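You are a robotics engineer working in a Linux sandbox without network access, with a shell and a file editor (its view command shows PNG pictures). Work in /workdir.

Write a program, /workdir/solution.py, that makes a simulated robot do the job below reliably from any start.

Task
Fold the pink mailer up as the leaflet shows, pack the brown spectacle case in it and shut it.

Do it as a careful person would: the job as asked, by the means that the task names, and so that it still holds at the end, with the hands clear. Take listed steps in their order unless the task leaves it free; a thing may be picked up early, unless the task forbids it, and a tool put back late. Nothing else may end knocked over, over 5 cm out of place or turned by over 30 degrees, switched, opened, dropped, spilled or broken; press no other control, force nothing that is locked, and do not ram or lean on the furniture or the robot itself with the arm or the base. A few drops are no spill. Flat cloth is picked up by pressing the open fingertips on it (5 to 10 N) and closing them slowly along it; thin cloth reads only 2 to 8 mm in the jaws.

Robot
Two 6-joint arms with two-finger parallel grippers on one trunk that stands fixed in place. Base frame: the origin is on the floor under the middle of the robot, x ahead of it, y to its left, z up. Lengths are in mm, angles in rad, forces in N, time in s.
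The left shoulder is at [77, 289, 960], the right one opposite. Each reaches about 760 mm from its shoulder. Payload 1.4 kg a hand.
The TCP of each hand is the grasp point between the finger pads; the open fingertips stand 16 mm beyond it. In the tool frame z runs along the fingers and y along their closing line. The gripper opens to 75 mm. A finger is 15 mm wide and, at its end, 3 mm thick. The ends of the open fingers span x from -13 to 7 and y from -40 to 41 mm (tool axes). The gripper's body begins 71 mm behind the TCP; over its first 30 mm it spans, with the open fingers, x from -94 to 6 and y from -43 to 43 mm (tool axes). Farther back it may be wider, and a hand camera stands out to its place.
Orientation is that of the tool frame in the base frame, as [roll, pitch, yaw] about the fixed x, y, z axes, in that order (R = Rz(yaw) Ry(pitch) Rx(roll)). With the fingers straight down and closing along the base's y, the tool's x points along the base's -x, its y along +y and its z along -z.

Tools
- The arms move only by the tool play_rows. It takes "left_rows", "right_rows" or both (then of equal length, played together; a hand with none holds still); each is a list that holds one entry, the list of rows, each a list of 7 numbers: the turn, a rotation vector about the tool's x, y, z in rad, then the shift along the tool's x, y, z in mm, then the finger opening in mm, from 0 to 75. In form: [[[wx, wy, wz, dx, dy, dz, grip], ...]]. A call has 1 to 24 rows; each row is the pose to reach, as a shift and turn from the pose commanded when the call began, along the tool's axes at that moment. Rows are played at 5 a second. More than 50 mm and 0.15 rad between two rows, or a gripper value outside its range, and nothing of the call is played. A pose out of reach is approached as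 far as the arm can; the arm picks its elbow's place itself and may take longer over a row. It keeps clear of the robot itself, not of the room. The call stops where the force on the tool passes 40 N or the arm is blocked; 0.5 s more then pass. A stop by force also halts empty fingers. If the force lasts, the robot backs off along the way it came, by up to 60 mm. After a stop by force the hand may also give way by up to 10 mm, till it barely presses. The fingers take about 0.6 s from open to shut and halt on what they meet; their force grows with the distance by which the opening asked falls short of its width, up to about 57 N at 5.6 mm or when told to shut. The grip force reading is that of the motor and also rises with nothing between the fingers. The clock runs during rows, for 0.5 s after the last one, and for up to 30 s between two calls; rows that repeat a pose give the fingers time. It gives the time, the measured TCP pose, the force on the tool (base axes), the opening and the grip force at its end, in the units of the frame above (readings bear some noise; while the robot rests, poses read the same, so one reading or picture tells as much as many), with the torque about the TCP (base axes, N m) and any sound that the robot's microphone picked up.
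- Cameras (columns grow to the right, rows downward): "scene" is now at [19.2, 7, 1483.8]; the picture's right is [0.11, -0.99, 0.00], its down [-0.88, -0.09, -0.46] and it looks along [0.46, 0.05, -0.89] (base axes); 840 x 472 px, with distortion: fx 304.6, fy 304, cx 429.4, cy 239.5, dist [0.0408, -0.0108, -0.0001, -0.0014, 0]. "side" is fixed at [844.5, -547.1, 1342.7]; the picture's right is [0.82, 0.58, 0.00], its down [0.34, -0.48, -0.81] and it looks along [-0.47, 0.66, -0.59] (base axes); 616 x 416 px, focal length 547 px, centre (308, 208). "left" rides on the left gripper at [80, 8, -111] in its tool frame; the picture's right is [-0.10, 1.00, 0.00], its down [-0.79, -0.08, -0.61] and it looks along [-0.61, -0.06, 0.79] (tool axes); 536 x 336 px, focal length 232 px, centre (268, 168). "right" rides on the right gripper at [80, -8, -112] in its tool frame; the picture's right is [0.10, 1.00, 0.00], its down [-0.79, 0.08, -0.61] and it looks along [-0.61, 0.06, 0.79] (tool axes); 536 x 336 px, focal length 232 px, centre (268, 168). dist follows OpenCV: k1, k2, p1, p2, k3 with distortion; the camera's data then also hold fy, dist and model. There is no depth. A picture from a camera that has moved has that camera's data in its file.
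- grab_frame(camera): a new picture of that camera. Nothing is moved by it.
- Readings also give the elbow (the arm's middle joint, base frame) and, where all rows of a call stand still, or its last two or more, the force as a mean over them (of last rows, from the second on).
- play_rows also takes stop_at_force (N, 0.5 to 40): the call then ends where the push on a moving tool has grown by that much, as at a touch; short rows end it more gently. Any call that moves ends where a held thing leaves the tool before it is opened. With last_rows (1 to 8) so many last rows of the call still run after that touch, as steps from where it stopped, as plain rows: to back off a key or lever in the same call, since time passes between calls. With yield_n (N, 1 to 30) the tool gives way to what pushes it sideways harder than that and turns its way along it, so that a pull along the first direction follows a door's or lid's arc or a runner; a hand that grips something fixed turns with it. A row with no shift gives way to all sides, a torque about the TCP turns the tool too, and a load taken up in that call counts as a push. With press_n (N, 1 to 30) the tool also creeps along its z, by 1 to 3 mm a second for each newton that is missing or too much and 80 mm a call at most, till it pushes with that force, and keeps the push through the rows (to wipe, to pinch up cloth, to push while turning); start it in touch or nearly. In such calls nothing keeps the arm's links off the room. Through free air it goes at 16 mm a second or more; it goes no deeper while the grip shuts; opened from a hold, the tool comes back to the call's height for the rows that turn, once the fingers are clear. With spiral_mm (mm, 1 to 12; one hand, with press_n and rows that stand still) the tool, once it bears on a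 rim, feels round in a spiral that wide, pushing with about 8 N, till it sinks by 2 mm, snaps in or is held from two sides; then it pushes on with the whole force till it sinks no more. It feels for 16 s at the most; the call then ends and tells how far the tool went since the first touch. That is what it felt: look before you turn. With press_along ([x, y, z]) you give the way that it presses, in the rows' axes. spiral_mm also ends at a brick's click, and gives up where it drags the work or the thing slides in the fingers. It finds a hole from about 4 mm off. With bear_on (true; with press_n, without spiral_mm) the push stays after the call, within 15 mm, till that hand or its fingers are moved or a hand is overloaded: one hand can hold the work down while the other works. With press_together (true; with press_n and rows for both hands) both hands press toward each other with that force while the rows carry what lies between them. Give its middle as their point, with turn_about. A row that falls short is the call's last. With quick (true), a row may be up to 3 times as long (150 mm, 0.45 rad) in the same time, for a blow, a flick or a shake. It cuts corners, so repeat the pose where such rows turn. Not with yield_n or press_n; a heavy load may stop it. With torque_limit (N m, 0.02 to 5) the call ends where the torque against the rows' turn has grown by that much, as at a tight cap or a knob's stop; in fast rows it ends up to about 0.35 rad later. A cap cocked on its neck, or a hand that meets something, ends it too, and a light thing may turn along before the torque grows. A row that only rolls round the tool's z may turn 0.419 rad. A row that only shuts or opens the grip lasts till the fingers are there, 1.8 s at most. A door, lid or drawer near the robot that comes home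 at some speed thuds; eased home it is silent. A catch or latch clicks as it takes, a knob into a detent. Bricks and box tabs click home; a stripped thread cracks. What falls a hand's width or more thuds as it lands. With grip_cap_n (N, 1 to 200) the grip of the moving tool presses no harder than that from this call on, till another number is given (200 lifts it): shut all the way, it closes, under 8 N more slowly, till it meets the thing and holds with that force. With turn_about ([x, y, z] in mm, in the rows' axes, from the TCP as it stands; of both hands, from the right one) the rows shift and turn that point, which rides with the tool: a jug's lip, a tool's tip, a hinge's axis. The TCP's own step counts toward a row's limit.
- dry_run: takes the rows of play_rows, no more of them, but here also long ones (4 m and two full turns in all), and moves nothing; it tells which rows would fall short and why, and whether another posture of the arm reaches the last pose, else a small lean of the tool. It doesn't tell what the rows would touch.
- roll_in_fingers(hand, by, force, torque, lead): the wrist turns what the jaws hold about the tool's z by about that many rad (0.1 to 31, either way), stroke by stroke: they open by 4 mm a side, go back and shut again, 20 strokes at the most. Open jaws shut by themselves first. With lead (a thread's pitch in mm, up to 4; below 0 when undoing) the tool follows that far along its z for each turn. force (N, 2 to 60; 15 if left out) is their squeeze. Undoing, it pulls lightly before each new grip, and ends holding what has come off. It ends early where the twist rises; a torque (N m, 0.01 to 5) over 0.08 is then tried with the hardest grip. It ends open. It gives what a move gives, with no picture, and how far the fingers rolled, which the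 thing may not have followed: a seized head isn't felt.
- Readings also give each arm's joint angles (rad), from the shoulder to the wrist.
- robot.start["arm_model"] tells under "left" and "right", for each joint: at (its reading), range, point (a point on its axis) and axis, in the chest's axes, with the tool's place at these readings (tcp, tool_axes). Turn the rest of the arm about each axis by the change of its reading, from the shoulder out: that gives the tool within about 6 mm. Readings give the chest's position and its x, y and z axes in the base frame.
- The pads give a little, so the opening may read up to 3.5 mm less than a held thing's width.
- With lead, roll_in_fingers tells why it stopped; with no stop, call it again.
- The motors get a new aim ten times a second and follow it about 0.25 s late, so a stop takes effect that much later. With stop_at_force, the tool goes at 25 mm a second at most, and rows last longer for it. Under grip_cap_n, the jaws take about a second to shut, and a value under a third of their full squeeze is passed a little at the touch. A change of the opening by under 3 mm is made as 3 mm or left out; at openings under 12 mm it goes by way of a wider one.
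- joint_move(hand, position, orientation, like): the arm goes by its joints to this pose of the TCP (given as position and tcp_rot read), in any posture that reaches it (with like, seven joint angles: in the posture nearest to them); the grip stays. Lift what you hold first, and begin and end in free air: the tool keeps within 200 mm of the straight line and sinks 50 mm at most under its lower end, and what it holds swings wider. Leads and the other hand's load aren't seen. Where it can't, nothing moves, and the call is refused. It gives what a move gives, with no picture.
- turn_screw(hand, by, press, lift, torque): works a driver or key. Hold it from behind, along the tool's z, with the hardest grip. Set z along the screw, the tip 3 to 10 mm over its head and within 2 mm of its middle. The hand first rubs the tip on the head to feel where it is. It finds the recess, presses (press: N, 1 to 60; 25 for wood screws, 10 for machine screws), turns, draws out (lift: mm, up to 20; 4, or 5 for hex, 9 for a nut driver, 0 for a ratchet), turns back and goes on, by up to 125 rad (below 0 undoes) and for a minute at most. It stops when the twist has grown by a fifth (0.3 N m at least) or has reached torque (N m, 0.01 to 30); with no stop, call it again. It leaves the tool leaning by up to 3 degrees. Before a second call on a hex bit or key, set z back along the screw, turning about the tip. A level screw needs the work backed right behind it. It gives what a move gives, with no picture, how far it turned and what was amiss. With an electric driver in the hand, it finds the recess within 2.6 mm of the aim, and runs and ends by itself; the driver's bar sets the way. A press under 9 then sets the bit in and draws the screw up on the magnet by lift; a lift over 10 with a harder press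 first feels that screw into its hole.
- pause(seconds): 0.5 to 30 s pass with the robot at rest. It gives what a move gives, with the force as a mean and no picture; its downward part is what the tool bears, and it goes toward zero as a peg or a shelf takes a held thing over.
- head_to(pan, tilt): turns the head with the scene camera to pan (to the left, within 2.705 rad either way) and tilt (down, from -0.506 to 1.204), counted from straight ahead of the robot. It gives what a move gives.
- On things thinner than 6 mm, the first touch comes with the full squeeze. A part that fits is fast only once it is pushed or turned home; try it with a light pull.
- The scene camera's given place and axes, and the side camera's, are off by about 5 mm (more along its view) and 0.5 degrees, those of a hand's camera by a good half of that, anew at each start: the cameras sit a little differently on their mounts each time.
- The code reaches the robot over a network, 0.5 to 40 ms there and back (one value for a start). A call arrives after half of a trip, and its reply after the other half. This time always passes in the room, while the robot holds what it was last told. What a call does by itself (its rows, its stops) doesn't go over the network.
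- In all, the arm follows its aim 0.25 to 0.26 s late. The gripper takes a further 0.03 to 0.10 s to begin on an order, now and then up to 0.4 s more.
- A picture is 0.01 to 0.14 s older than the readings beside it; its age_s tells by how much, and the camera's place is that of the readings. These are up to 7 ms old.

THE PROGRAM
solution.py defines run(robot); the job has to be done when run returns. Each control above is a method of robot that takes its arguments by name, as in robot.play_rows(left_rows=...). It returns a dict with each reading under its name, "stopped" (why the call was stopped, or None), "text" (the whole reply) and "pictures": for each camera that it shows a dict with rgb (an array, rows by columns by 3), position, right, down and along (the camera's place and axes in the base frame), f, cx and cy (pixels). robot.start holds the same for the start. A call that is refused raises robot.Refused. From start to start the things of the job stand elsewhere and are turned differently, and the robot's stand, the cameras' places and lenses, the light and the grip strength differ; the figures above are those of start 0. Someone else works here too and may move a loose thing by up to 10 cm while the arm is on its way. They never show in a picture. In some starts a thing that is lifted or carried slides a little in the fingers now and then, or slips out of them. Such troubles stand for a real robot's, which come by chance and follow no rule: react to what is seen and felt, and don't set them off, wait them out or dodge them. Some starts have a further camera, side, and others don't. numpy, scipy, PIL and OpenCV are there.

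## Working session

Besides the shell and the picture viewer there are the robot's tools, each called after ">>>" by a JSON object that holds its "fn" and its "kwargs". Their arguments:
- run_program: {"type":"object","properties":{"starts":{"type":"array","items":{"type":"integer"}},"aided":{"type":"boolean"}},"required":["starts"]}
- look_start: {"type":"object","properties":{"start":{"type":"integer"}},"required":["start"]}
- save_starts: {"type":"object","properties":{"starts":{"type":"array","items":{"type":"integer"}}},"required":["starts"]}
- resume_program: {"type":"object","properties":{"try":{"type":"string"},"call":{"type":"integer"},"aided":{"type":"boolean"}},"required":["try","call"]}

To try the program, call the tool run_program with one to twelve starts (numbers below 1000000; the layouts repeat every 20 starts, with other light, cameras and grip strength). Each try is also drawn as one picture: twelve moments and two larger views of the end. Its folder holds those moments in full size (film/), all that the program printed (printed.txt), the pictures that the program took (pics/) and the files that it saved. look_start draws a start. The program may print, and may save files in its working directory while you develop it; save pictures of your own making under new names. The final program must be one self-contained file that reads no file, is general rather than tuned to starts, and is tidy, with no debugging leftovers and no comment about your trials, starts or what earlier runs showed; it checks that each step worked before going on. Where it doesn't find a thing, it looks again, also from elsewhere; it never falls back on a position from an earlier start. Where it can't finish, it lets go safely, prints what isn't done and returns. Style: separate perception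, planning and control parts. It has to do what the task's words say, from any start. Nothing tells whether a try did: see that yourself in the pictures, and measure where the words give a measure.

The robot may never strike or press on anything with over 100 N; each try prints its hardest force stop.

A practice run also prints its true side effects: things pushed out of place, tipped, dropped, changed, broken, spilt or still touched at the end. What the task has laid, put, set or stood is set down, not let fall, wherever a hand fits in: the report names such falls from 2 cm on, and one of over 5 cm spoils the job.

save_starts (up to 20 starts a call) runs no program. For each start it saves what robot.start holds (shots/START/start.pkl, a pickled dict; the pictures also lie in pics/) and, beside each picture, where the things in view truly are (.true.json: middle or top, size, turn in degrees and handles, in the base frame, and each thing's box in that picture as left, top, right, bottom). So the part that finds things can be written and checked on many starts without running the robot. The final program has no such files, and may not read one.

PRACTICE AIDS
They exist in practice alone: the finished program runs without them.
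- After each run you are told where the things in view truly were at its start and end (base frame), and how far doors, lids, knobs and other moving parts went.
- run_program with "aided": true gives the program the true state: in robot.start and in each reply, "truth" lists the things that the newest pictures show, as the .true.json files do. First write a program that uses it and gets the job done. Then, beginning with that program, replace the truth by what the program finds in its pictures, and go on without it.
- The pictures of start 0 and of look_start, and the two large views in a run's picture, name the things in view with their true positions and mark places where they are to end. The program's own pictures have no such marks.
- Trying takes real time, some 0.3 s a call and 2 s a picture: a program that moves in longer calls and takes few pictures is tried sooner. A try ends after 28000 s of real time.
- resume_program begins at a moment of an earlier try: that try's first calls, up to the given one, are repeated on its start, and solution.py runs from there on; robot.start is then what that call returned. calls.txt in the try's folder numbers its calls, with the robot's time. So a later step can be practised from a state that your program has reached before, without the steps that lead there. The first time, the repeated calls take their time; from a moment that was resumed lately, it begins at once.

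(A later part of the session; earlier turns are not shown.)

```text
truly, parts that move: pink mailer back wall turns from 90 (shut) to 0 (open) degrees: -0 at the start, -2.6 to 144.7 on the way, 91.3 at the end; pink mailer lid turns from 90 (shut) to 0 (open) degrees: -0 at the start, -6.2 to 91.1 on the way, 91.1 at the end; pink mailer left lid wing turns from 90 (shut) to 0 (open) degrees: 0 at the start, -0.6 to 172 on the way, 97.9 at the end; pink mailer left back ear turns from 90 (shut) to 0 (open) degrees: 0 at the start, -21.9 to 158.1 on the way, 89.5 at the end; pink mailer tuck flap turns from 90 (shut) to 0 (open) degrees: -0 at the start, -0 to 128.3 on the way, 88.4 at the end; pink mailer left outer wall turns from 90 (shut) to 0 (open) degrees: -0 at the start, -4.4 to 90.5 on the way, 89.5 at the end; pink mailer right lid wing turns from 90 (shut) to 0 (open) degrees: 0 at the start, 0 to 172 on the way, 97.2 at the end; pink mailer right back ear turns from 90 (shut) to 0 (open) degrees: 0 at the start, -7.9 to 155.9 on the way, 89.5 at the end

start 118: the program ran to its end; ended at 1206 s after 698 calls; force stops 0; side effects: none; picture: runs/148_start118/film.png
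truly, at the start (base frame, mm): pink mailer middle [421.0, -32.0, 741.0], turned -55.0 degrees; brown spectacle case middle [726.0, -74.0, 756.0], turned 23.0 degrees; pink mailer inside top [424.0, -29.0, 743.0], turned -55.0 degrees; pink mailer left front ear middle [286.0, 20.0, 741.0], turned to -0.0 degrees (shut 90.0, open 0.0); pink mailer left inner wall middle [317.0, 117.0, 741.0], turned to 0.0 degrees (shut 90.0, open 0.0); pink mailer left wall top middle [333.0, 94.0, 741.0], turned to 0.0 degrees (shut 90.0, open 0.0); pink mailer left outer wall middle [350.0, 70.0, 741.0], turned to -0.0 degrees (shut 90.0, open 0.0); pink mailer left back ear middle [419.0, 112.0, 741.0], turned to 0.0 degrees (shut 90.0, open 0.0); pink mailer front wall middle [354.0, -79.0, 741.0], turned to -0.0 degrees (shut 90.0, open 0.0); pink mailer right front ear middle [423.0, -176.0, 741.0], turned to -0.0 degrees (shut 90.0, open 0.0); pink mailer back wall middle [488.0, 15.0, 741.0], turned to -0.0 degrees (shut 90.0, open 0.0); pink mailer left lid wing middle [495.0, 149.0, 741.0], turned to 0.0 degrees (shut 90.0, open 0.0); pink mailer right outer wall middle [492.0, -133.0, 741.0], turned to -0.0 degrees (shut 90.0, open 0.0); pink mailer right wall top middle [509.0, -157.0, 741.0], turned to 0.0 degrees (shut 90.0, open 0.0); pink mailer right inner wall middle [525.0, -180.0, 741.0], turned to 0.0 degrees (shut 90.0, open 0.0); pink mailer lid middle [554.0, 61.0, 741.0], turned to -0.0 degrees (shut 90.0, open 0.0)
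truly, at the end (base frame, mm): pink mailer middle [389.0, 19.0, 741.0], turned -85.0 degrees; brown spectacle case middle [400.0, 18.0, 759.0], turned 98.0 degrees; pink mailer inside top [393.0, 19.0, 743.0], turned -85.0 degrees; pink mailer left wall top middle [381.0, 114.0, 792.0], turned to 91.9 degrees (shut 90.0, open 0.0); pink mailer left front ear middle [349.0, 111.0, 766.0], turned to 89.5 degrees (shut 90.0, open 0.0); pink mailer right wall top middle [397.0, -76.0, 793.0], turned to 89.3 degrees (shut 90.0, open 0.0); pink mailer left outer wall middle [381.0, 117.0, 767.0], turned to 89.5 degrees (shut 90.0, open 0.0); pink mailer right front ear middle [365.0, -78.0, 766.0], turned to 89.5 degrees (shut 90.0, open 0.0); pink mailer left inner wall middle [382.0, 110.0, 767.0], turned to 87.3 degrees (shut 90.0, open 0.0); pink mailer left lid wing middle [382.0, 103.0, 772.0], turned to 97.5 degrees (shut 90.0, open 0.0); pink mailer right outer wall middle [398.0, -79.0, 767.0], turned to 89.4 degrees (shut 90.0, open 0.0); pink mailer left back ear middle [413.0, 116.0, 765.0], turned to 89.5 degrees (shut 90.0, open 0.0); pink mailer right inner wall middle [397.0, -72.0, 768.0], turned to 89.9 degrees (shut 90.0, open 0.0); pink mailer right lid wing middle [396.0, -65.0, 772.0], turned to 97.5 degrees (shut 90.0, open 0.0); pink mailer right back ear middle [428.0, -73.0, 765.0], turned to 89.5 degrees (shut 90.0, open 0.0); pink mailer lid middle [390.0, 19.0, 790.0], turned to 91.1 degrees (shut 90.0, open 0.0)
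truly, parts that move: pink mailer left front ear turns from 90 (shut) to 0 (open) degrees: -0 at the start, -75.9 to 170.2 on the way, 89.5 at the end; pink mailer left inner wall turns from 90 (shut) to 0 (open) degrees: 0 at the start, 0 to 99.2 on the way, 87.3 at the end; pink mailer left wall top turns from 90 (shut) to 0 (open) degrees: 0 at the start, -0.5 to 103.1 on the way, 91.9 at the end; pink mailer left outer wall turns from 90 (shut) to 0 (open) degrees: -0 at the start, -2.4 to 90.7 on the way, 89.5 at the end; pink mailer left back ear turns from 90 (shut) to 0 (open) degrees: 0 at the start, -18 to 155.5 on the way, 89.5 at the end; pink mailer front wall turns from 90 (shut) to 0 (open) degrees: -0 at the start, -0 to 160.3 on the way, 89.1 at the end; pink mailer right front ear turns from 90 (shut) to 0 (open) degrees: -0 at the start, -75.9 to 156.6 on the way, 89.5 at the end; pink mailer back wall turns from 90 (shut) to 0 (open) degrees: -0 at the start, -0.2 to 143 on the way, 91.3 at the end
```

```bash
cd /workdir; cat > ends <<'E'
#!/bin/bash
for d in runs/$1_*; do echo -n "${d#runs/} "; grep LOOK $d/out.txt | tail -1 | grep -o "lid=[0-9]* tuck=[0-9]*\|[LR]W=[0-9]*" | tr '\n' ' '; tail -1 $d/out.txt | cut -c1-24; done
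E
chmod +x ends; ./ends 148; ./odd 148 | grep -v "^1@\|packed\|0.0 mm and 0.0" | cut -c1-160
```

```text
148_start103 lid=91 tuck=88 LW=98 RW=98 LOOK28 call 697 t1193 at
148_start105 lid=91 tuck=88 LW=99 RW=98 LOOK30 call 714 t1218 at
148_start107 lid=91 tuck=88 LW=97 RW=98 LOOK32 call 748 t1346 at
148_start108 lid=91 tuck=88 LW=97 RW=98 LOOK28 call 702 t1226 at
148_start110 lid=91 tuck=88 LW=97 RW=98 LOOK36 call 782 t1358 at
148_start111 lid=91 tuck=88 LW=97 RW=98 LOOK28 call 694 t1220 at
148_start112 lid=91 tuck=88 LW=97 RW=98 LOOK28 call 694 t1205 at
148_start113 lid=91 tuck=88 LW=99 RW=98 LOOK33 call 745 t1319 at
148_start114 lid=91 tuck=88 LW=98 RW=98 LOOK30 call 723 t1253 at
148_start115 lid=91 tuck=88 LW=98 RW=97 LOOK31 call 752 t1319 at
148_start116 lid=91 tuck=88 LW=98 RW=97 LOOK33 call 785 t1384 at
148_start118 lid=91 tuck=88 LW=98 RW=98 LOOK29 call 697 t1201 at
=== 148_start103
 calibrated [7, 8] 0.86
=== 148_start105
 calibrated [8, 7] 0.84
19@524 centre case 1 426,54,-71 [0 -1 -2]
20@538 centre case 2 424,53,-72 [0 0 -2]
22@563 centre case 3 408,43,-83 [0 0 0]
=== 148_start107
 calibrated [8, 8] 0.8
4@124 lift side flap left 1 430,-21,-68 [0 1 0] LI=14
5@140 lift side flap left 2 429,-20,-68 [0 -1 -1] LI=24
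21@562 centre case 1 434,-25,-69 [0 0 0]
22@574 centre case 2 434,-25,-68 [0 0 1]
23@586 centre case 3 435,-25,-69 [0 0 0]
=== 148_start108
 calibrated [8, 8] 0.89
=== 148_start110
 calibrated [8, 8] 1.01
 !! t150 ['stopped in row 2 (right hand): the force on the tool passed its limit at 40 N (the readings are from after the sto
 slide_blank: stopped in row 2 (right hand): the force on the tool passed its limit at 40 N (the readings are from after the 
3@98 slide blank 2 460,-36,-51 [-41 11 -28]
4@102 458,-37,-51 [0 1 -2]
6@137 lift side flap left 1 440,-26,-64 [0 0 0] LI=14
7@153 lift side flap left 2 439,-25,-64 [0 -1 0] LI=26
13@308 fold ears left 1 444,-11,-64 [0 -1 -1] front=80 back=70 LFE=89 LBE=82
 !! t829 ['stopped in row 11 (right hand): the force on the tool passed its limit at 40 N (the readings are from after the st
 fold_ears: stopped in row 11 (right hand): the force on the tool passed its limit at 40 N (the readings are from after the s
19@468 fold ears left 2 429,16,-68 [2 -33 16]
20@472 429,17,-68 [0 -1 1]
27@620 centre case 1 432,-28,-69 [0 0 1]
=== 148_start111
 calibrated [8, 8] 0.89
=== 148_start112
 calibrated [8, 8] 0.84
=== 148_start113
 calibrated [8, 8] 1.19
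4@116 lift side flap left 1 426,-18,-70 [0 2 -1] LI=14
5@127 lift side flap right 1 424,-7,-71 [-1 -12 2]
6@144 lift side flap right 2 423,-4,-71 [0 -3 0] RI=20
7@161 lift side flap left 2 422,-5,-71 [0 1 -1] LI=31
23@571 centre case 1 418,-31,-73 [-2 1 -6]
24@583 centre case 2 418,-31,-73 [0 0 0]
=== 148_start114
 calibrated [8, 8] 1.01
 fetch_case: the case isn't in the jaws
19@537 centre case 1 416,-17,-67 [0 0 -1]
20@549 centre case 2 413,-18,-67 [0 0 -2]
21@561 centre case 3 409,-20,-69 [-1 0 -5]
=== 148_start115
 calibrated [8, 8] 0.79
 fetch_case: the case isn't in the jaws
19@544 centre case 1 421,-7,-75 [-1 0 -3]
20@556 centre case 2 417,-9,-76 [-1 0 -4]
21@568 centre case 3 414,-10,-76 [-1 1 -4]
28@690 fold tuck 1 402,2,-85 [1 -2 5] tuck=45
29@715 fold tuck 2 398,3,-86 [-1 -1 -4] tuck=69
=== 148_start116
 calibrated [7, 7] 0.7
6@153 lift front wall 1 441,-13,-67 [3 7 18] front=23
7@174 scoop back wall 1 441,-14,-67 [0 0 0] front=11
8@195 lift front wall 2 448,-17,-67 [0 6 5] front=22
9@216 scoop back wall 2 447,-19,-67 [0 1 -1] front=16 back=44
 close_side_wall: the right wall isn't in the jaws
17@438 close side wall right 1 401,-18,-74 [-4 -11 -12] front=82 RO=51 RT=61 RI=12
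19@493 close side wall right 2 420,-23,-70 [1 1 1] back=87 RO=90 RT=82 RI=98 RFE=90 RBE=90 ERR LFE-7
=== 148_start118
 calibrated [8, 8] 0.87
21@546 centre case 1 394,3,-88 [-1 1 -4]
```

```bash
cd /workdir; ls src; wc -l src/p*.py; diff -rq src dev/bak147 | head; ./odd 148 | head -60
```

```text
chk.py
dbg.py
dbg_run.py
dry.py
lib.py
mk
mkclean
p1_maths.py
p2_model.py
p3_arm.py
p4_vision.py
p5_plan.py
p6_control.py
p7_job.py
p8_steps.py
p9_main.py
rs.sh
x_a.py
x_b.py
x_c.py
x_cal.py
x_d.py
    92 src/p1_maths.py
   165 src/p2_model.py
   111 src/p3_arm.py
   542 src/p4_vision.py
   650 src/p5_plan.py
   227 src/p6_control.py
   185 src/p7_job.py
   475 src/p8_steps.py
   123 src/p9_main.py
  2570 total
=== 148_start103
 calibrated [7, 8] 0.86
1@62 275,101,-38 [0 3 1] ERR LO+7 LI+14
    packed [2 7 19] 2 seen [2 4 1]
=== 148_start105
 calibrated [8, 7] 0.84
1@62 360,109,-60 [0 2 1]
 !! t878 ["right hand out of reach, : row 1 (row 1: the arm can't take that pose from this posture; short by 0.0 mm and 0.052
    packed [-10 9 19] 5 seen [-8 7 5]
 !! t900 ["right hand out of reach, : row 1 (row 1: the arm can't take that pose from this posture; short by 0.0 mm and 0.07 
19@524 centre case 1 426,54,-71 [0 -1 -2]
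    packed [-4 9 19] 3 seen [-3 8 1]
 !! t922 ["right hand out of reach, : row 1 (row 1: the arm can't take that pose from this posture; short by 0.0 mm and 0.07 
20@538 centre case 2 424,53,-72 [0 0 -2]
    packed [-2 10 19] 3 seen [1 9 3]
 !! t962 ["right hand out of reach, : row 1 (row 1: the arm can't take that pose from this posture; short by 0.0 mm and 0.07 
22@563 centre case 3 408,43,-83 [0 0 0]
    packed [-1 10 19] 2 seen [0 10 1]
=== 148_start107
 calibrated [8, 8] 0.8
1@70 415,3,-11 [0 0 0]
4@124 lift side flap left 1 430,-21,-68 [0 1 0] LI=14
5@140 lift side flap left 2 429,-20,-68 [0 -1 -1] LI=24
    packed [1 7 19] 1 seen [4 6 1]
21@562 centre case 1 434,-25,-69 [0 0 0]
    packed [-1 8 19] 2 seen [3 8 2]
22@574 centre case 2 434,-25,-68 [0 0 1]
    packed [-1 7 19] 3 seen [3 6 3]
23@586 centre case 3 435,-25,-69 [0 0 0]
    packed [0 9 19] 3 seen [3 8 3]
=== 148_start108
 calibrated [8, 8] 0.89
1@75 391,89,-23 [0 1 0]
    packed [2 7 19] 0 seen [2 5 -1]
=== 148_start110
 calibrated [8, 8] 1.01
1@61 356,74,2 [0 1 -1]
 !! t150 ['stopped in row 2 (right hand): the force on the tool passed its limit at 40 N (the readings are from after the sto
 slide_blank: stopped in row 2 (right hand): the force on the tool passed its limit at 40 N (the readings are from after the 
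3@98 slide blank 2 460,-36,-51 [-41 11 -28]
4@102 458,-37,-51 [0 1 -2]
6@137 lift side flap left 1 440,-26,-64 [0 0 0] LI=14
7@153 lift side flap left 2 439,-25,-64 [0 -1 0] LI=26
13@308 fold ears left 1 444,-11,-64 [0 -1 -1] front=80 back=70 LFE=89 LBE=82
 !! t829 ['stopped in row 11 (right hand): the force on the tool passed its limit at 40 N (the readings are from after the st
 fold_ears: stopped in row 11 (right hand): the force on the tool passed its limit at 40 N (the readings are from after the s
19@468 fold ears left 2 429,16,-68 [2 -33 16]
20@472 429,17,-68 [0 -1 1]
 !! t1064 ["right hand out of reach, : row 1 (row 1: the arm can't take that pose from this posture; short by 0.0 mm and 0.05
    packed [-3 10 19] 4 seen [-3 7 4]
 !! t1087 ["right hand out of reach, : row 1 (row 1: the arm can't take that pose from this posture; short by 0.0 mm and 0.05
27@620 centre case 1 432,-28,-69 [0 0 1]
    packed [0 12 19] 3 seen [0 9 3]
=== 148_start111
 calibrated [8, 8] 0.89
1@62 355,89,-28 [0 2 -1]
    packed [0 8 19] 1 seen [2 5 1]
=== 148_start112
 calibrated [8, 8] 0.84
1@63 409,113,-17 [0 1 0]
```

```bash
cd /workdir; cat src/p9_main.py
```

```text
# ------------------------------------------------------------------ the order of work


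class Task:
    """A step with its details, whether it is done, and how often it may be tried."""

    def __init__(self, done, tries, step, *details):
        self.done, self.tries, self.step, self.details = done, tries, step, details
        words = [word for word in details if isinstance(word, str)]
        self.name = " ".join(step.__name__.split("_") + words)


class Aid(Task):
    """A task that only prepares the next one, and is passed over when its tries are spent."""


def wall_tasks(bench, work):
    """The front and the back wall go up."""
    angles = bench.angles
    if angles["back"] < 25:
        slack = 1 if lift_of(angles, "left") < 12 else 1.8
        yield Aid(is_near(bench.frame, work, 6 * slack, 18 * slack), 8, slide_blank, work)
        for side in SIDES:
            yield Task(lift_of(angles, side) > 13, 8, lift_side_flap, side)
    yield Task(angles["front"] > 13, 5, lift_front_wall)
    yield Task(angles["back"] > 30, 4, scoop_back_wall)
    eased = 18 * any(angles[ear] > 50 for ear in EAR_STANCES)
    yield Task(angles["back"] > 62 - eased, 4, raise_back_wall)
    yield Task(angles["front"] > 70 - eased, 4, raise_front_wall)


def side_tasks(bench, work):
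    """The ears go in, and the side walls are rolled over them."""
    angles = bench.angles
    yield Aid(is_near(bench.frame, work, 8, 22), 2, shift_tray, work)
    for side in SIDES:
        enough = 50 if lift_of(angles, "right") > 65 else 66
        ears = [ear for ear in (f"{side} back ear", f"{side} front ear") if angles[ear] < enough]
        yield Task(not ears, 4, fold_ears, side, ears)
    for side in ("right", "left"):
        creased = lift_of(angles, side) > 65 and f"{side} wall creased" in bench.felt
        yield Task(creased, 4, crease_side_wall, side)
        yield Aid(is_closed(angles, "right") or angles["back"] > 74 and angles["front"] > 82, 3, square_walls)
        yield Task(is_closed(angles, side), 5, close_side_wall, side)


def packing_tasks(bench, work, packing):
    """The case goes in, and the lid's flaps are folded."""
    angles = bench.angles
    yield Aid(bench.case is not None or is_near(bench.frame, work, 25, 70), 2, shift_tray, work)
    for side in SIDES:
        yield Aid(bench.case is not None or f"{side} roll pressed" in bench.felt, 2, level_roll, side)
    yield Task(bench.case is not None, 5, pack_case)
    play = 2.5 if angles["right wing"] < 25 else 4.5
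    yield Aid(abs(bench.case[0, 3]) < play or angles["tuck"] > 20, 3, centre_case)
    yield Aid(is_near(bench.frame, packing, 8, 22), 2, shift_tray, packing)
    yield Task(min(angles["left wing"], angles["right wing"]) > 28, 3, bend_wings)
    for side in SIDES:
        yield Task(angles[f"{side} wing"] > 86, 5, double_wing, side)
    yield Task(angles["tuck"] > 20, 3, bend_tuck)


def closing_tasks(bench, packing):
    """The lid comes down with its flaps inside."""
    angles = bench.angles
    if angles["lid"] < 68:
        yield Aid(is_near(bench.frame, packing, 10, 30), 2, carry_tray, packing)
        yield Aid(angles["lid"] > 33.5, 2, crease_lid)
        yield Task(angles["lid"] > 25, 2, crease_lid)
        yield Task(angles["tuck"] > 50, 4, fold_tuck)
        yield Task(False, 6, shut_lid)
    yield Task(angles["lid"] > 87 and "lid pressed" in bench.felt, 3, press_lid)


def agenda(bench):
    """The tasks in the leaflet's order, as the mailer now stands."""
    work, packing = (place(bench.table, bench.elbow_room) for place in (work_frame, packing_frame))
    if not is_tray(bench.angles):
        yield from wall_tasks(bench, work)
        yield from side_tasks(bench, work)
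    if is_open(bench.angles):
        yield from packing_tasks(bench, work, packing)
    yield from closing_tasks(bench, packing)


def work_through(bench):
    """Does the first task that isn't done and looks at what came of it, till none is left."""
    tries, aids = Counter(), Counter()
    while True:
        due = (task for task in agenda(bench) if not task.done)
        task = next((task for task in due if not isinstance(task, Aid) or aids[task.name] < task.tries), None)
        if task is None:
            return
        if isinstance(task, Aid):
            aids[task.name] += 1
        else:
            tries[task.name] += 1
            aids.clear()
        if tries[task.name] > task.tries:
            raise Trouble(f"the step '{task.name}' doesn't succeed")
        print('>>', task.name, tries[task.name] + aids[task.name])
        bench.attempt(task.step, *task.details)
        bench.look()


def do_job(bench):
    bench.survey()
    park_case(bench, apply(work_frame(bench.table), PARKING))
    bench.overlook()
    bench.look()
    work_through(bench)
    bench.rest(*SIDES)


def run(robot):
    bench = Bench(robot)
    try:
        do_job(bench)
        print("The case is packed and the mailer is shut.")
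    except (Trouble, robot.Refused) as trouble:
        bench.hands.back_off()
        print(f"The job isn't done: {trouble}.")
```

```bash
cd /workdir; cat src/p7_job.py src/p8_steps.py
```

```text
# ------------------------------------------------------------------ hands and eyes together

ROOM = np.eye(4)
OTHER = {"left": "right", "right": "left"}
LOOKOUTS = {"left": 198, "right": -28}


class Bench:
    """The hands and cameras, with what is known about the mailer."""

    def __init__(self, robot):
        self.robot, self.hands = robot, Hands(robot)
        self.arms = self.hands.arms
        self.frame, self.table, self.case, self.elbow_room = None, None, None, 0
        self.angles = dict.fromkeys(NAMES[1:], 0.0)
        self.watching, self.felt, self.entries = set(), set(), {}
        self.scene = camera_pose(robot.start["pictures"]["scene"])
        self.table_colour = {}

    def rest(self, *sides):
        self.watching -= set(sides)
        self.hands.swing(**{side: (rest_joints(self.arms[side]), OPEN) for side in sides})

    def peer(self, side, place):
        """A picture of a place by a hand's camera."""
        arm = self.arms[side]
        joints = lookout_joints(arm, place, bearing(arm.points[1] - place), 360, 190, 38)
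        self.hands.swing(**{side: (joints, OPEN)})
        self.watching.add(side)
        return self.view(side)

    def lookout(self, side, aside=0):
        toward = np.clip(wrap(heading(self.frame) + 75), -25, 25) - 75 + LOOKOUTS[side] + aside * SIDES[side]
        near = 150 if is_closed(self.angles, side) else 255
        target = np.clip(apply(self.frame, [0, 25, 50]), [400, -90, 0], [520, 190, np.inf])
        return lookout_joints(self.arms[side], target, toward, 420, near, 44)

    def withdraw(self, aside=0):
        """The hands go to where their cameras overlook the mailer."""
        goals = {side: (self.lookout(side, aside), OPEN) for side in SIDES}
        try:
            self.hands.swing(**goals)
        except Trouble:
            self.hands.back_off()
            self.rest(*SIDES)
            self.hands.swing(**{side: (self.lookout(side, aside + 12), OPEN) for side in SIDES})
        self.watching = set(SIDES)

    def snap(self, camera):
        """A new picture, with the hands masked out."""
        picture = self.robot.grab_frame(camera=camera)["pictures"][camera]
        view = View(picture, self.scene if camera == "scene"
                    else self.arms[camera].true_camera(self.hands.joints(camera)))
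        for side in SIDES:
            width = self.hands.width(side)
            for part in (finger_corners(1, width), finger_corners(-1, width), PALM, CAMERA_BODY):
                if side != camera or part is not CAMERA_BODY:
                    view.hide(apply(self.hands.tool(side), part))
        return view

    def view(self, camera):
        view = self.snap(camera)
        view.sort_colours(self.table_colour[camera])
        return view

    def sight(self, side, scene, seed):
        """A hand's camera looks at the flat blank from many postures."""
        views = {}
        for joints in survey_joints(self.arms[side], self.frame, seed):
            try:
                self.hands.swing(**{side: (joints, OPEN)})
            except Trouble:
                continue
            views[self.snap(side)] = self.hands.joints(side)
        self.rest(side)
        self.table_colour[side] = find_table_colour(views, scene, self.frame)
        for view in views:
            view.sort_colours(self.table_colour[side])
        return find_sightings(views, self.frame)

    def overlook(self):
        """With the hands out of the way, the scene camera finds the flat blank."""
        self.rest(*SIDES)
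        scene = self.view("scene")
        self.frame = Fit([scene], find_blank(scene), self.angles, [0.01, 0.01, 4, 10, 10, 0.01]).frame
        return scene

    def survey(self):
        """Learns the errors of the arms and cameras from views of the blank, which has to lie still."""
        self.rest(*SIDES)
        self.table_colour["scene"] = find_beige(self.snap("scene"))
        scene = self.overlook()
        for seed in range(4):
            frame = self.frame
            sightings = {side: self.sight(side, scene, seed) for side in SIDES}
            scene = self.overlook()
            if is_near(self.frame, frame, 2, 5) and min(map(len, sightings.values())) > 4 - seed:
                frame, miss = calibrate(self.arms, sightings, frame)
                print('calibrated', [len(s) for s in sightings.values()], round(miss, 2))
                if miss < 1.6 + 0.5 * seed:
                    scene.slack = np.array([0.5, 0.5, 0.5, 6, 6, 8])
                    self.scene = scene.camera = Fit([scene], frame, {}, np.full(6, 0.01)).cameras[0]
                    self.frame, self.table = frame, find_table(scene, frame)
                    return
        raise Trouble("the flat mailer can't be made out")

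    def look(self):
        """Takes the hands off and finds the mailer anew; again if it has moved far or isn't made out."""
        for aside in (0, 0, 12, 24):
            self.withdraw(aside)
            views = [self.view(camera) for camera in (*SIDES, "scene")]
            for view in views:
                view.slack = np.array([0.2, 0.2, 0.2, 1.5, 1.5, 1.5])
            former, shape = self.frame, find_mailer(views, self.frame, self.angles)
            self.frame = shape.frame
            if shape.share > 0.55 - aside / 100 and is_near(shape.frame, former, 15, 35):
                self.angles = shape.angles
                if is_tray(self.angles) and is_open(self.angles):
                    self.case = find_packed_case(shape.canvases, self.frame)
                return
        raise Trouble("the mailer can't be made out")

    def approach(self, frame=None, **ways):
        """Each hand named goes by its joints to a way in free air."""
        if self.watching - set(ways):
            self.rest(*self.watching - set(ways))
        self.watching, goals = set(), {}
        for side, way in ways.items():
            arm, tool = self.arms[side], (self.frame if frame is None else frame) @ way.tool
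            goals[side] = (arm.reach(tool, way.point, arm.home), way.opening)
        self.hands.swing(**goals)

    def move(self, side, ways, **options):
        self.hands.follow(self.frame, {side: ways}, **options)

    def passes(self, side, ways, tolerance, **options):
        """Moves a hand through ways for as long as it gets there; returns whether it came to the end."""
        for way in ways:
            self.move(side, [way], **options)
            rep(self, side, 'reach', way.point, cams=())
            if np.linalg.norm(self.here(side, way.point).place() - way.place()) > tolerance:
                return False
        return True

    def move_both(self, **paths):
        self.hands.follow(self.frame, paths)

    def drive(self, most=14, **paths):
        self.hands.drive(self.frame, paths, most=most)

    def chase(self, **paths):
        return self.hands.chase(self.frame, paths)

    def hold(self, side, ways):
        self.approach(**{side: ways[0]})
        self.move(side, ways[1:])
        self.entries[side] = ways[:-1]

    def here(self, side, point=TIP):
        """The way that a hand has truly come to."""
        return Way(inverse(self.frame) @ self.hands.tool(side), self.hands.opening[side], point)

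    def leave(self, side):
        """The hand stops pushing, lifts a little and goes out by the way that it came."""
        way = self.here(side)
        self.move(side, [way, way.raised(30)])
        self.move(side, [self.entries[side][0].raised(10)])

    def rise(self, height, *sides):
        """The hands stop pushing and go straight up from where they are."""
        here = {side: Way(self.hands.tool(side)) for side in sides}
        self.hands.follow(ROOM, {side: [way, way.raised(height)] for side, way in here.items()})

    def attempt(self, step, *details):
        """Does a step; returns whether it ran to its end, and else frees the hands."""
        try:
            step(self, *details)
            return True
        except Trouble as trouble:
            print(f"{step.__name__}: {trouble}")
            self.hands.back_off()
            self.elbow_room = min(self.elbow_room + 10 * ("robot's body" in str(trouble)), 30)
            return False


# ------------------------------------------------------------------ the steps

HANDOVER = np.array([540, -60, TABLE_Z])
PARKING = np.array([314, 104, 0])
SEARCH_PLACES = {"right": [(620, -250), (560, -50), (420, 50)], "left": [(520, 100), (380, 150)]}


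def search_views(bench):
    """The scene camera's view, then those of the hands from over the table."""
    bench.rest(*SIDES)
    yield bench.view("scene")
    for side, places in SEARCH_PLACES.items():
        for x, y in places:
            yield bench.peer(side, np.array([x, y, TABLE_Z]))
        bench.rest(side)


def locate_case(bench):
    """Finds the case from afar, then from near by with the right hand's camera."""
    case = next((case for case in map(find_case, search_views(bench)) if case is not None), None)
    if case is None:
        raise Trouble("the case can't be found")
    if "left" in bench.watching:
        bench.rest("left")
    near = find_case(bench.peer("right", case[:3, 3]), case[:3, 3])
    return case if near is None else near


def take_case(bench, side, case, grasp):
    """Grasps the case and lifts it off the table; returns the hand's way in the case's frame."""
    bench.approach(case, **{side: hovering(grasp)})
    bench.hands.follow(case, {side: [grasp.raised(30), grasp]})
    bench.hands.grip(side, 0, 30, 3)
    held = Way(inverse(case) @ bench.hands.tool(side), 0)
    if abs(bench.hands.width(side) - CASE[1]) > 7:
        raise Trouble("the case isn't in the jaws")
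    bench.hands.follow(case, {side: [held.raised(18)]})
    return held


def move_case(bench, side, case, grasp, place):
    """Carries the case low over the table and sets it down at a place."""
    held, goal = take_case(bench, side, case, grasp), case_frame(bench.arms[side], place, grasp)
    bench.hands.follow(goal, {side: [held.raised(18), held.pushing(-Z * 2)]}, step=16)
    rep(bench, side, 'set', cams=())
    bench.hands.grip(side, OPEN, rows=2)
    bench.hands.follow(goal, {side: [grasp, grasp.raised(30), hovering(grasp)]})


def pull_case(bench, side, case, way):
    """The fingertips come down on the case or behind it, and draw it nearer."""
    pulled = way.shifted(unit(way.tool[:3, 2] * [-1, -1, 0]) * 115)
    bench.approach(case, **{side: hovering(way)})
    bench.hands.follow(case, {side: [way.raised(30), way.eased(), way, pulled.pushing(way.force),
                                     pulled, pulled.raised(70)]}, step=8)


def fetch_case(bench, case, place):
    """Brings the case to a place, or at least nearer to the right hand."""
    for side, goal in (("right", place), ("right", HANDOVER), ("left", HANDOVER)):
        grasp = case_grasp(bench.arms[side], case, goal)
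        if grasp:
            return move_case(bench, side, case, grasp, goal)
    for plan, side in product((case_hook, case_touch), ("right", "left")):
        way = plan(bench.arms[side], case)
        if way:
            return pull_case(bench, side, case, way)
    raise Trouble("the case is out of reach")


def park_case(bench, place):
    """Sets the case aside, where it's clear of the folding and easy to take."""
    for _ in range(5):
        case = locate_case(bench)
        print('case', case[:2, 3].round(), round(heading(case)), 'goal', place[:2].round(), TRUTH['C']['centre'], TRUTH['C']['yaw'], TRUTH['C']['tilt'])
        if np.linalg.norm(case[:2, 3] - place[:2]) < 25:
            return
        bench.attempt(fetch_case, case, place)
    raise Trouble("the case can't be set aside")


def slide_blank(bench, work):
    """Two fingertips slide the blank toward the work frame."""
    tracks = drag_tracks(bench.arms, bench.table, bench.frame, work)
    plans = {side: drag_ways(bench.arms[side], track, 9) for side, track in tracks.items()}
    bench.approach(ROOM, **{side: down[0] for side, (down, _) in plans.items()})
    bench.hands.follow(ROOM, {side: down for side, (down, _) in plans.items()})
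    bench.hands.drive(ROOM, {side: along for side, (_, along) in plans.items()}, step=10)
    bench.rise(60, *SIDES)
    bench.overlook()


def lift_side_flap(bench, side):
    """Pinches the flat inner wall against its crease and pivots, so that it keeps a set."""
    out = X * -SIDES[side]
    landing = lift_landing(bench.arms[side], bench.frame, out)
    bench.hold(side, landing)
    landed = bench.here(side, landing[0].point)
    bench.move(side, [lift_way(landed, out, tilt) for tilt in (-1.5, -0.5)])
    bench.hands.grip(side, 0, 13, 6)
    for tilts in ((0.5, 1.5, 2.5, 4, 6), (9, 13, 18), (24, 30), (36,), (42,), (48,)):
        ways = [lift_way(landed, out, tilt) for tilt in tilts]
        if bench.hands.width(side) < 32 or not can_reach(bench.arms[side], [bench.frame @ ways[-1].tool]):
            break
        bench.move(side, ways, grip=0, step=2, grip_cap_n=14 if tilts[0] < 9 else 20)
    rep(bench, side, 'up', cams=())
    bench.hands.grip(side, OPEN)
    bench.move(side, [lift_way(landed, out, 15, 5), lift_way(landed, out, 15, 0).raised(50)], grip=OPEN)


def lift_front_wall(bench):
    """The left hand tilts the blank by its flap, so that the right one can take the front wall."""
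    outside, under, lifted, lowered = flap_lift_ways()
    bench.hold("left", [outside.raised(90), outside.raised(12), outside, under])
    bench.hands.grip("left", 0, 15, 2)
    bench.move("left", [lifted], grip=0)
    pinch = front_pinch_ways()
    bench.hold("right", [pinch[0].backed(110), pinch[0]])
    rep(bench, 'right', 'under', pinch[0].point); zs(bench)
    bench.move("left", [lowered], grip=0)
    bench.move("right", pinch[1:], grip_cap_n=200)
    bench.hands.grip("right", 0, 30, 2)
    rep(bench, 'right', 'clamp')
    bench.move("left", [under.raised(8)], grip=0)
    bench.hands.grip("left", 36, rows=1)
    bench.move("left", outside.offsets([-10, 0, 4], [-20, 0, 60]))
    bench.move("right", [pinch[-1].pushing(-Z * 4)])
    rep(bench, 'right', 'press')
    bench.move("right", [*pinch[-2::-1], pinch[0].backed(110)], grip_cap_n=200)


def scoop_back_wall(bench):
    """A press on the lifted front wall tips the lid off the table, so that a finger gets under."""
    rests = bench.angles
    hold = holding((-10, -8), 18, 12, 8, -33)
    touch, flat = (at(hold[-1].tool[:3, :3], [-25, -56.5 - 32 * cos(a), BOARD + 32 * sin(a)])
                   for a in (rests["front"], 0))
    bench.hold("right", [touch.raised(70), touch.raised(8), touch, flat.pushing(-Z * 6)])
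    rep(bench, 'right', 'seesaw', cams=('side',))
    under = scoop_ways(rests, [8])[0].shifted([4, -4, 0])
    bench.hold("left", [*under.offsets([-90, -40, 90], [-72, -5, 25], [-62, 0, 0]), under])
    rep(bench, 'left', 'under', under.point, cams=('side',))
    bench.move("right", [flat, touch.raised(15), hold[-1].raised(45), *hold[1:]])
    rep(bench, 'right', 'hold', cams=('side',))
    bench.drive(left=scoop_ways(rests, [20, 32, 44, 56, 68, 78, 86, 88]))
    rep(bench, 'left', 'end', under.point, cams=('side',))
    back = scoop_ways({**rests, "back": 43}, [70, 55, 43])
    clear = back[-1].shifted([0, 10, -10])
    bench.move("left", [*back, clear, *clear.offsets([-85, -10, 25], [-100, -40, 80])])
    bench.leave("right")


def raise_back_wall(bench):
    """Folds the back wall far over, so that it springs back to about upright."""
    rests = bench.angles
    rest = rests["back"]
    hold = holding((20, -33), 12, 11, 28, -42)
    bench.hold("right", hold)
    ways = back_wall_ways(rests, [*np.linspace(rest - 8, 110, 8), 119, 128, 136, 143, 149, 152, 152])
    gap = np.interp(rest, [45, 80], [26, 10])
    behind = ways[0].shifted([0, gap * sin(rest), 4 - gap * cos(rest)])
    entry = (([-120, -40, 80], 22), ([-100, -5, 20], 22), ([-58, 6, -1], 15), ([0, 6, -3], 3))
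    bench.hold("left", [behind.shifted(shift).swivelled(angle) for shift, angle in entry])
    bench.drive(left=ways, right=braced(hold[-1], ways))
    rep(bench, 'left', 'end', cams=())
    back = back_wall_ways({**rests, "back": 78}, [132, 117, 102, 89, 78])
    bench.move_both(left=back, right=[hold[-1]])
    bench.move("left", back[-1].offsets([0, 22, -3], [-60, 30, 20], [-110, 15, 60]))
    bench.leave("right")


def raise_front_wall(bench):
    """Folds the front wall far over, so that it springs back to about upright."""
    rests = bench.angles
    hold = holding((0, 13), 19, 182, -26, -8)
    ways = front_wall_ways(rests, [*np.linspace(rests["front"], 130, 10), 140, 148, 156, 163, 168, 168])
    bench.hold("left", hold)
    bench.hold("right", ways[0].offsets([0, -30, 70], [0, -14, 3], [0, -3, 0]))
    bench.drive(right=ways, left=braced(hold[-1], ways))
    rep(bench, 'right', 'end', cams=())
    back = front_wall_ways({**rests, "front": 90}, [145, 130, 115, 100, 88])
    bench.move_both(right=back, left=[hold[-1]])
    bench.move("right", back[-1].offsets([0, -15, 5], [20, -25, 70]))
    bench.leave("left")


def fold_ears(bench, side, ears):
    """One hand holds the base while the other bends ears in far enough to stay."""
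    rests = dict(bench.angles)
    bench.hold(OTHER[side], holding(*EAR_HOLDS[OTHER[side]]))
    for ear in ears:
        ways = ear_ways(rests, ear, [*np.linspace(rests[ear] - 25, 140, 10), 152, 158])
        above = ways[0].backed(100) if "back" in ear else ways[0].raised(70)
        if ear == ears[0]:
            bench.approach(**{side: above})
        bench.move(side, [above, ways[0].eased()])
        bench.drive(**{side: ways[1:]})
        rep(bench, side, 'end', cams=('side',))
        rests[ear] = 78
        back = ear_ways(rests, ear, [140, 120, 100])
        bench.move(side, [*back, back[-1].backed(100)])
    bench.leave(OTHER[side])


def take_front_wall(bench, side):
    grasp = front_grasp(side)
    bench.hold(side, [grasp.raised(90), grasp.raised(30), grasp])
    bench.hands.grip(side, 0, 15, 3)


def leave_front_wall(bench, side):
    bench.hands.grip(side, front_grasp(side).opening, rows=2)
    bench.move(side, [front_grasp(side).raised(90)])


def shift_tray(bench, goal):
    """Takes the tray by its front wall and slides it to a frame."""
    take_front_wall(bench, "left")
    held = Way(bench.here("left").tool, 0)
    bench.frame = goal
    bench.move("left", [held], step=6)
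    leave_front_wall(bench, "left")


def square_walls(bench):
    """Sets front and back wall upright, so that their ears stand low enough for the rolls."""
    come, push = squaring_ways(bench.angles)
    take_front_wall(bench, "right")
    bench.hold("left", come)
    bench.drive(2, left=push)
    rep(bench, 'left', 'end', TIP_EDGE)
    bench.move("left", [push[2].shifted([0, 8, 0]), *come[::-1]])
    leave_front_wall(bench, "right")


def hold_tray(bench, side):
    """A hand keeps the tray in place: by the roll on its side if that is closed, else by the base."""
    if not is_closed(bench.angles, side):
        return bench.hold(side, holding(*WALL_HOLDS[side]))
    grasp = roll_grasp(side)
    bench.hold(side, [grasp.raised(90), grasp.raised(40), grasp])
    bench.hands.grip(side, 0, 20, 3)
    bench.move(side, [Way(bench.here(side).tool, 0, force=-Z * 10)])
    bench.frame = bench.frame @ pose(np.eye(3), X * (bench.here(side).place() - apply(grasp.tool, TIP)))


def release_tray(bench, side):
    if is_closed(bench.angles, side):
        bench.move(side, [bench.here(side)])
        bench.hands.grip(side, roll_grasp(side).opening, rows=2)
    bench.leave(side)


def crease_side_wall(bench, side):
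    """Breaks in the creases at the outer wall's top and foot, which the softer third one would spare."""
    hold_tray(bench, OTHER[side])
    sheathe = sheathe_ways(bench.angles, side)
    bench.hold(side, [sheathe[0].raised(90), sheathe[0].raised(12), sheathe[0]])
    bench.drive(5, **{side: sheathe[1:]})
    for radius in np.arange(52, 68, 4) + 5 * is_closed(bench.angles, OTHER[side]):
        bench.drive(5, **{side: clamp_ways(side, radius)})
        bench.hands.grip(side, 0, 45, 5)
        rep(bench, side, 'clamp', sheathe[-1].point)
        down, up = crease_ways(side, min(radius, 57))
        if bench.passes(side, down, 15, step=5, grip=0):
            bench.hands.dwell(8)
            if bench.passes(side, up, 15, step=5, grip=0):
                bench.felt.add(f"{side} wall creased")
                break
        bench.hands.grip(side, 21)
    bench.hands.grip(side, 30)
    here = bench.here(side)
    bench.move(side, [here.eased(), here.backed(90)])
    release_tray(bench, OTHER[side])


def crimp_side_wall(bench, side):
    """The shut jaws lean inward till the tabs click, then ease off. Returns whether they did."""
    for lean in range(0, 37, 4):
        bench.move(side, [crimp_way(side, lean, 57, min(4 + lean / 2, 12))], grip_cap_n=200)
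        clicked = "click" in bench.hands.reading["text"]
        if clicked:
            break
    rep(bench, side, f'crimp{lean}')
    for cap in (57, 38, 22, 10):
        bench.move(side, [crimp_way(side, lean + 5, cap, cap / 5)], grip_cap_n=cap)
        bench.hands.grip(side, 0, cap, 2)
    way = crimp_way(side, lean + 5, 0, 0)
    way.opening = bench.hands.width(side) + 14
    bench.move(side, [way], grip_cap_n=200)
    bench.hands.grip(side, way.opening, rows=2)
    bench.move(side, [way.backed(25), way.backed(45), way.backed(45).raised(50)])
    return clicked


def close_side_wall(bench, side):
    """Stands the outer wall up and rolls the inner one over the ears, till its tabs click."""
    rests, other = bench.angles, OTHER[side]
    hold_tray(bench, other)
    stand = stand_ways(side, [*np.linspace(min(rests[f"{side} outer"], 25) - 10, 89, 5), 89])
    bench.hold(side, [stand[0].backed(90), stand[0].eased()])
    for ways in (stand[1:], roll_over_ways(side)):
        bench.drive(6, **{side: ways})
    for cap in (12, 30):
        bench.move(side, [crimp_way(side, 0, cap, 2)], grip_cap_n=cap)
        bench.hands.grip(side, 0, cap, 3)
        rep(bench, side, 'squeeze', stand[0].point)
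    if bench.hands.width(side) < 5:
        raise Trouble(f"the {side} wall isn't in the jaws")
    release_tray(bench, other)
    bench.rest(other)
    if crimp_side_wall(bench, side):
        bench.angles = {**rests, **locked({**rests, **roll(side, 90, 179)})}


def level_roll(bench, side):
    """Presses on the top of a closed side wall, so that its inner wall goes fully home."""
    top = roll_top_way(side)
    bench.hold(side, [top.backed(80), top.raised(10), top])
    bench.move(side, [top.pushing(-Z * force) for force in (8, 16, 24, 24)])
    rep(bench, side, 'level')
    bench.felt.add(f"{side} roll pressed")
    bench.move(side, [top.pushing(-Z * 12), top, top.backed(80)])


def pack_case(bench):
    """Lifts the case over the side wall and sets it down in the tray."""
    case = locate_case(bench)
    grasp = case_grasp(bench.arms["right"], case)
    print('case', case[:2, 3].round(), round(heading(case)), TRUTH['C']['centre'], TRUTH['C']['yaw'])
    if grasp is None:
        fetch_case(bench, case, apply(bench.frame, PARKING))
        return
    seated = seat_way(take_case(bench, "right", case, grasp))
    for shift in ([225, 10, 18], [215, -10, 100], [0, -10, 100]):
        bench.move("right", [seated.shifted(shift)], step=20)
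        if abs(bench.hands.width("right") - CASE[1]) > 7:
            raise Trouble("the case has slipped")
        rep(bench, 'right', 'over', cams=())
    bench.move("right", [seated.raised(55)])
    seat_case(bench, seated)


def centre_case(bench):
    """Takes the packed case again and sets it in the middle, so that the wings have room."""
    grasp = packed_grasp(bench.case)
    bench.hold("right", [grasp.shifted([30, -30, 110]), grasp.raised(55), grasp])
    bench.hands.grip("right", 0, 30, 3)
    held = Way(bench.here("right").tool, 0)
    bench.move("right", [held.raised(6)])
    seat_case(bench, seat_way(Way(inverse(bench.case) @ held.tool)))


def seat_case(bench, seated):
    bench.move("right", [seated.raised(8), seated.pushing(-Z * 3)])
    rep(bench, 'right', 'down')
    seated.opening = 62
    bench.hands.grip("right", 62, rows=2)
    bench.move("right", [seated, seated.raised(55), seated.shifted([30, -30, 110])])


def carry_tray(bench, goal):
    """Takes the packed tray between both hands and slides it to a frame."""
    clasps = {side: clasp_ways(side) for side in SIDES}
    bench.approach(**{side: ways[0] for side, ways in clasps.items()})
    bench.move_both(**{side: ways[1:-1] for side, ways in clasps.items()})
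    start, count = bench.frame, 2 + int(np.abs(difference(bench.frame, goal) / [6, 6, 6, 20, 20, 20]).max())
    for share in np.linspace(0, 1, count):
        bench.frame = between(start, goal, share)
        bench.move_both(**{side: ways[-1:] for side, ways in clasps.items()})
    rep(bench, 'left', 'carried'); rep(bench, 'right', 'carried')
    bench.move_both(**{side: ways[-2::-1] for side, ways in clasps.items()})


def bend_flaps(bench, flaps, stages):
    """Each hand named takes a flap of the lid and leads it through folds, so that they keep a set."""
    rests = bench.angles
    entries = {side: flap_grip_ways(rests, side, flap) for side, flap in flaps.items()}
    bench.approach(**{side: ways[0] for side, ways in entries.items()})
    bench.move_both(**entries)
    bench.hands.play({side: [(bench.hands.goal[side], NO_LOAD, 0)] * 3 for side in flaps}, grip_cap_n=30)
    for folds in stages:
        ways = {side: turned(rests, folds, flap, entries[side][-1]) for side, flap in flaps.items()}
        press = -Z * 4 / len(flaps) * (folds is not stages[-1])
        bench.hands.follow(bench.frame, {side: [way.pushing(press)] for side, way in ways.items()}, grip=0)
        rep(bench, list(flaps)[0], 'bend')
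    bench.move_both(**{side: [way, way, way.backed(60)] for side, way in ways.items()})
    rep(bench, list(flaps)[0], 'free')


def bend_wings(bench):
    bend_flaps(bench, {side: f"{side} wing" for side in SIDES}, WING_FOLDS)


def bend_tuck(bench):
    bend_flaps(bench, {"left": "tuck"}, TUCK_FOLDS)


def double_wing(bench, side):
    """While the lid is held by its tuck flap, a bent wing is folded flat on it, so that it stays square."""
    other = OTHER[side]
    hold = flap_grip_ways(bench.angles, other, "tuck", corner=True)
    come, push, leave = wing_ways(bench.angles, side)
    bench.hold(other, hold)
    bench.hands.grip(other, 0, 45, 3)
    held = Way(hold[-1].tool, 0, force=-Z * 4)
    bench.move(other, [held])
    bench.hold(side, come)
    bench.drive(3, **{side: push, other: braced(held, push)})
    bench.hands.grip(side, 2, rows=2)
    bench.hands.dwell(1.5)
    rep(bench, side, 'flat', push[-1].point)
    bench.move_both(**{side: leave, other: [held]})
    rep(bench, side, 'free', push[-1].point)
    bench.move(other, [Way(held.tool), hold[-1], *hold[::-1]])


def crease_lid(bench):
    """Takes the lid down once, so that it stays half shut."""
    ways = lid_crease_ways(bench.angles)
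    bench.hold("right", ways[0].offsets([15, 5, 35], [0, 6, 8]))
    bench.move("right", ways, step=8)
    rep(bench, 'right', 'lower', TIP_EDGE)
    bench.move("right", ways[-1].offsets([0, 8, 40], [0, 30, 85], [40, 30, 110]))


def hook_lid(bench, hook):
    bench.hold("left", hook.offsets([-110, 35, 70], [0, 22, 28], [0, 10, 4], [0, 3, 0]))


def unhook_lid(bench):
    bench.move("left", bench.entries["left"][::-1])


def fold_tuck(bench):
    """While the left hand holds the lid ajar, the right one takes the tuck flap well past square."""
    hook, fold = tuck_crease_ways(bench.angles)
    hook_lid(bench, hook[0])
    bench.hold("right", fold[0].offsets([60, -22, 40], [0, -14, 4]))
    bench.chase(left=hook[:1] * 2 + hook, right=fold[0].offsets([0, -6, 4], [0, 0, 4]) + fold)
    rep(bench, 'right', 'bent', TIP_EDGE)
    reached = bench.here("right", TIP_EDGE).place()[1]
    back = [way.eased() for way in fold[-2:1:-2] if way.place()[1] < reached + 5]
    bench.move_both(right=[*back, fold[1].shifted([0, -15, 0])], left=[hook[0].shifted([0, 5, 0])])
    bench.move("right", bench.entries["right"])
    unhook_lid(bench)


def shut_lid(bench):
    """The left hand brings the lid down while the right one steers the tuck flap inside the front wall."""
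    hook, tuck = tuck_in_ways(bench.angles)
    hook_lid(bench, hook[0])
    bench.hold("right", tuck[0].offsets([50, -15, 40], [0, 0, 8]))
    tucked = bench.chase(left=hook, right=tuck)
    rep(bench, 'right', 'in', TIP_EDGE)
    way = bench.here("right")
    bench.move_both(right=way.offsets([0, -20, 8], [70, -40, 40]),
                    left=[hook_way(78, 4) if tucked else hook[0]])
    rep(bench, 'left', 'alone', hook[0].point)
    if tucked:
        bench.drive(6, left=[hook_way(lid, 5) for lid in (82, 88)])
    rep(bench, 'left', 'shut', hook[0].point)
    unhook_lid(bench)


def press_lid(bench):
    """Presses the lid home near its front edge."""
    touch = lid_way(bench.angles["lid"], 0, 92)
    bench.hold("left", [touch.raised(60), touch.raised(10), touch])
    bench.move("left", [lid_way(90, 2, 92), lid_way(90, 10, 92)], step=4)
    rep(bench, 'left', 'home', TIP_EDGE)
    bench.felt.add("lid pressed")
    bench.rise(50, "left")
```

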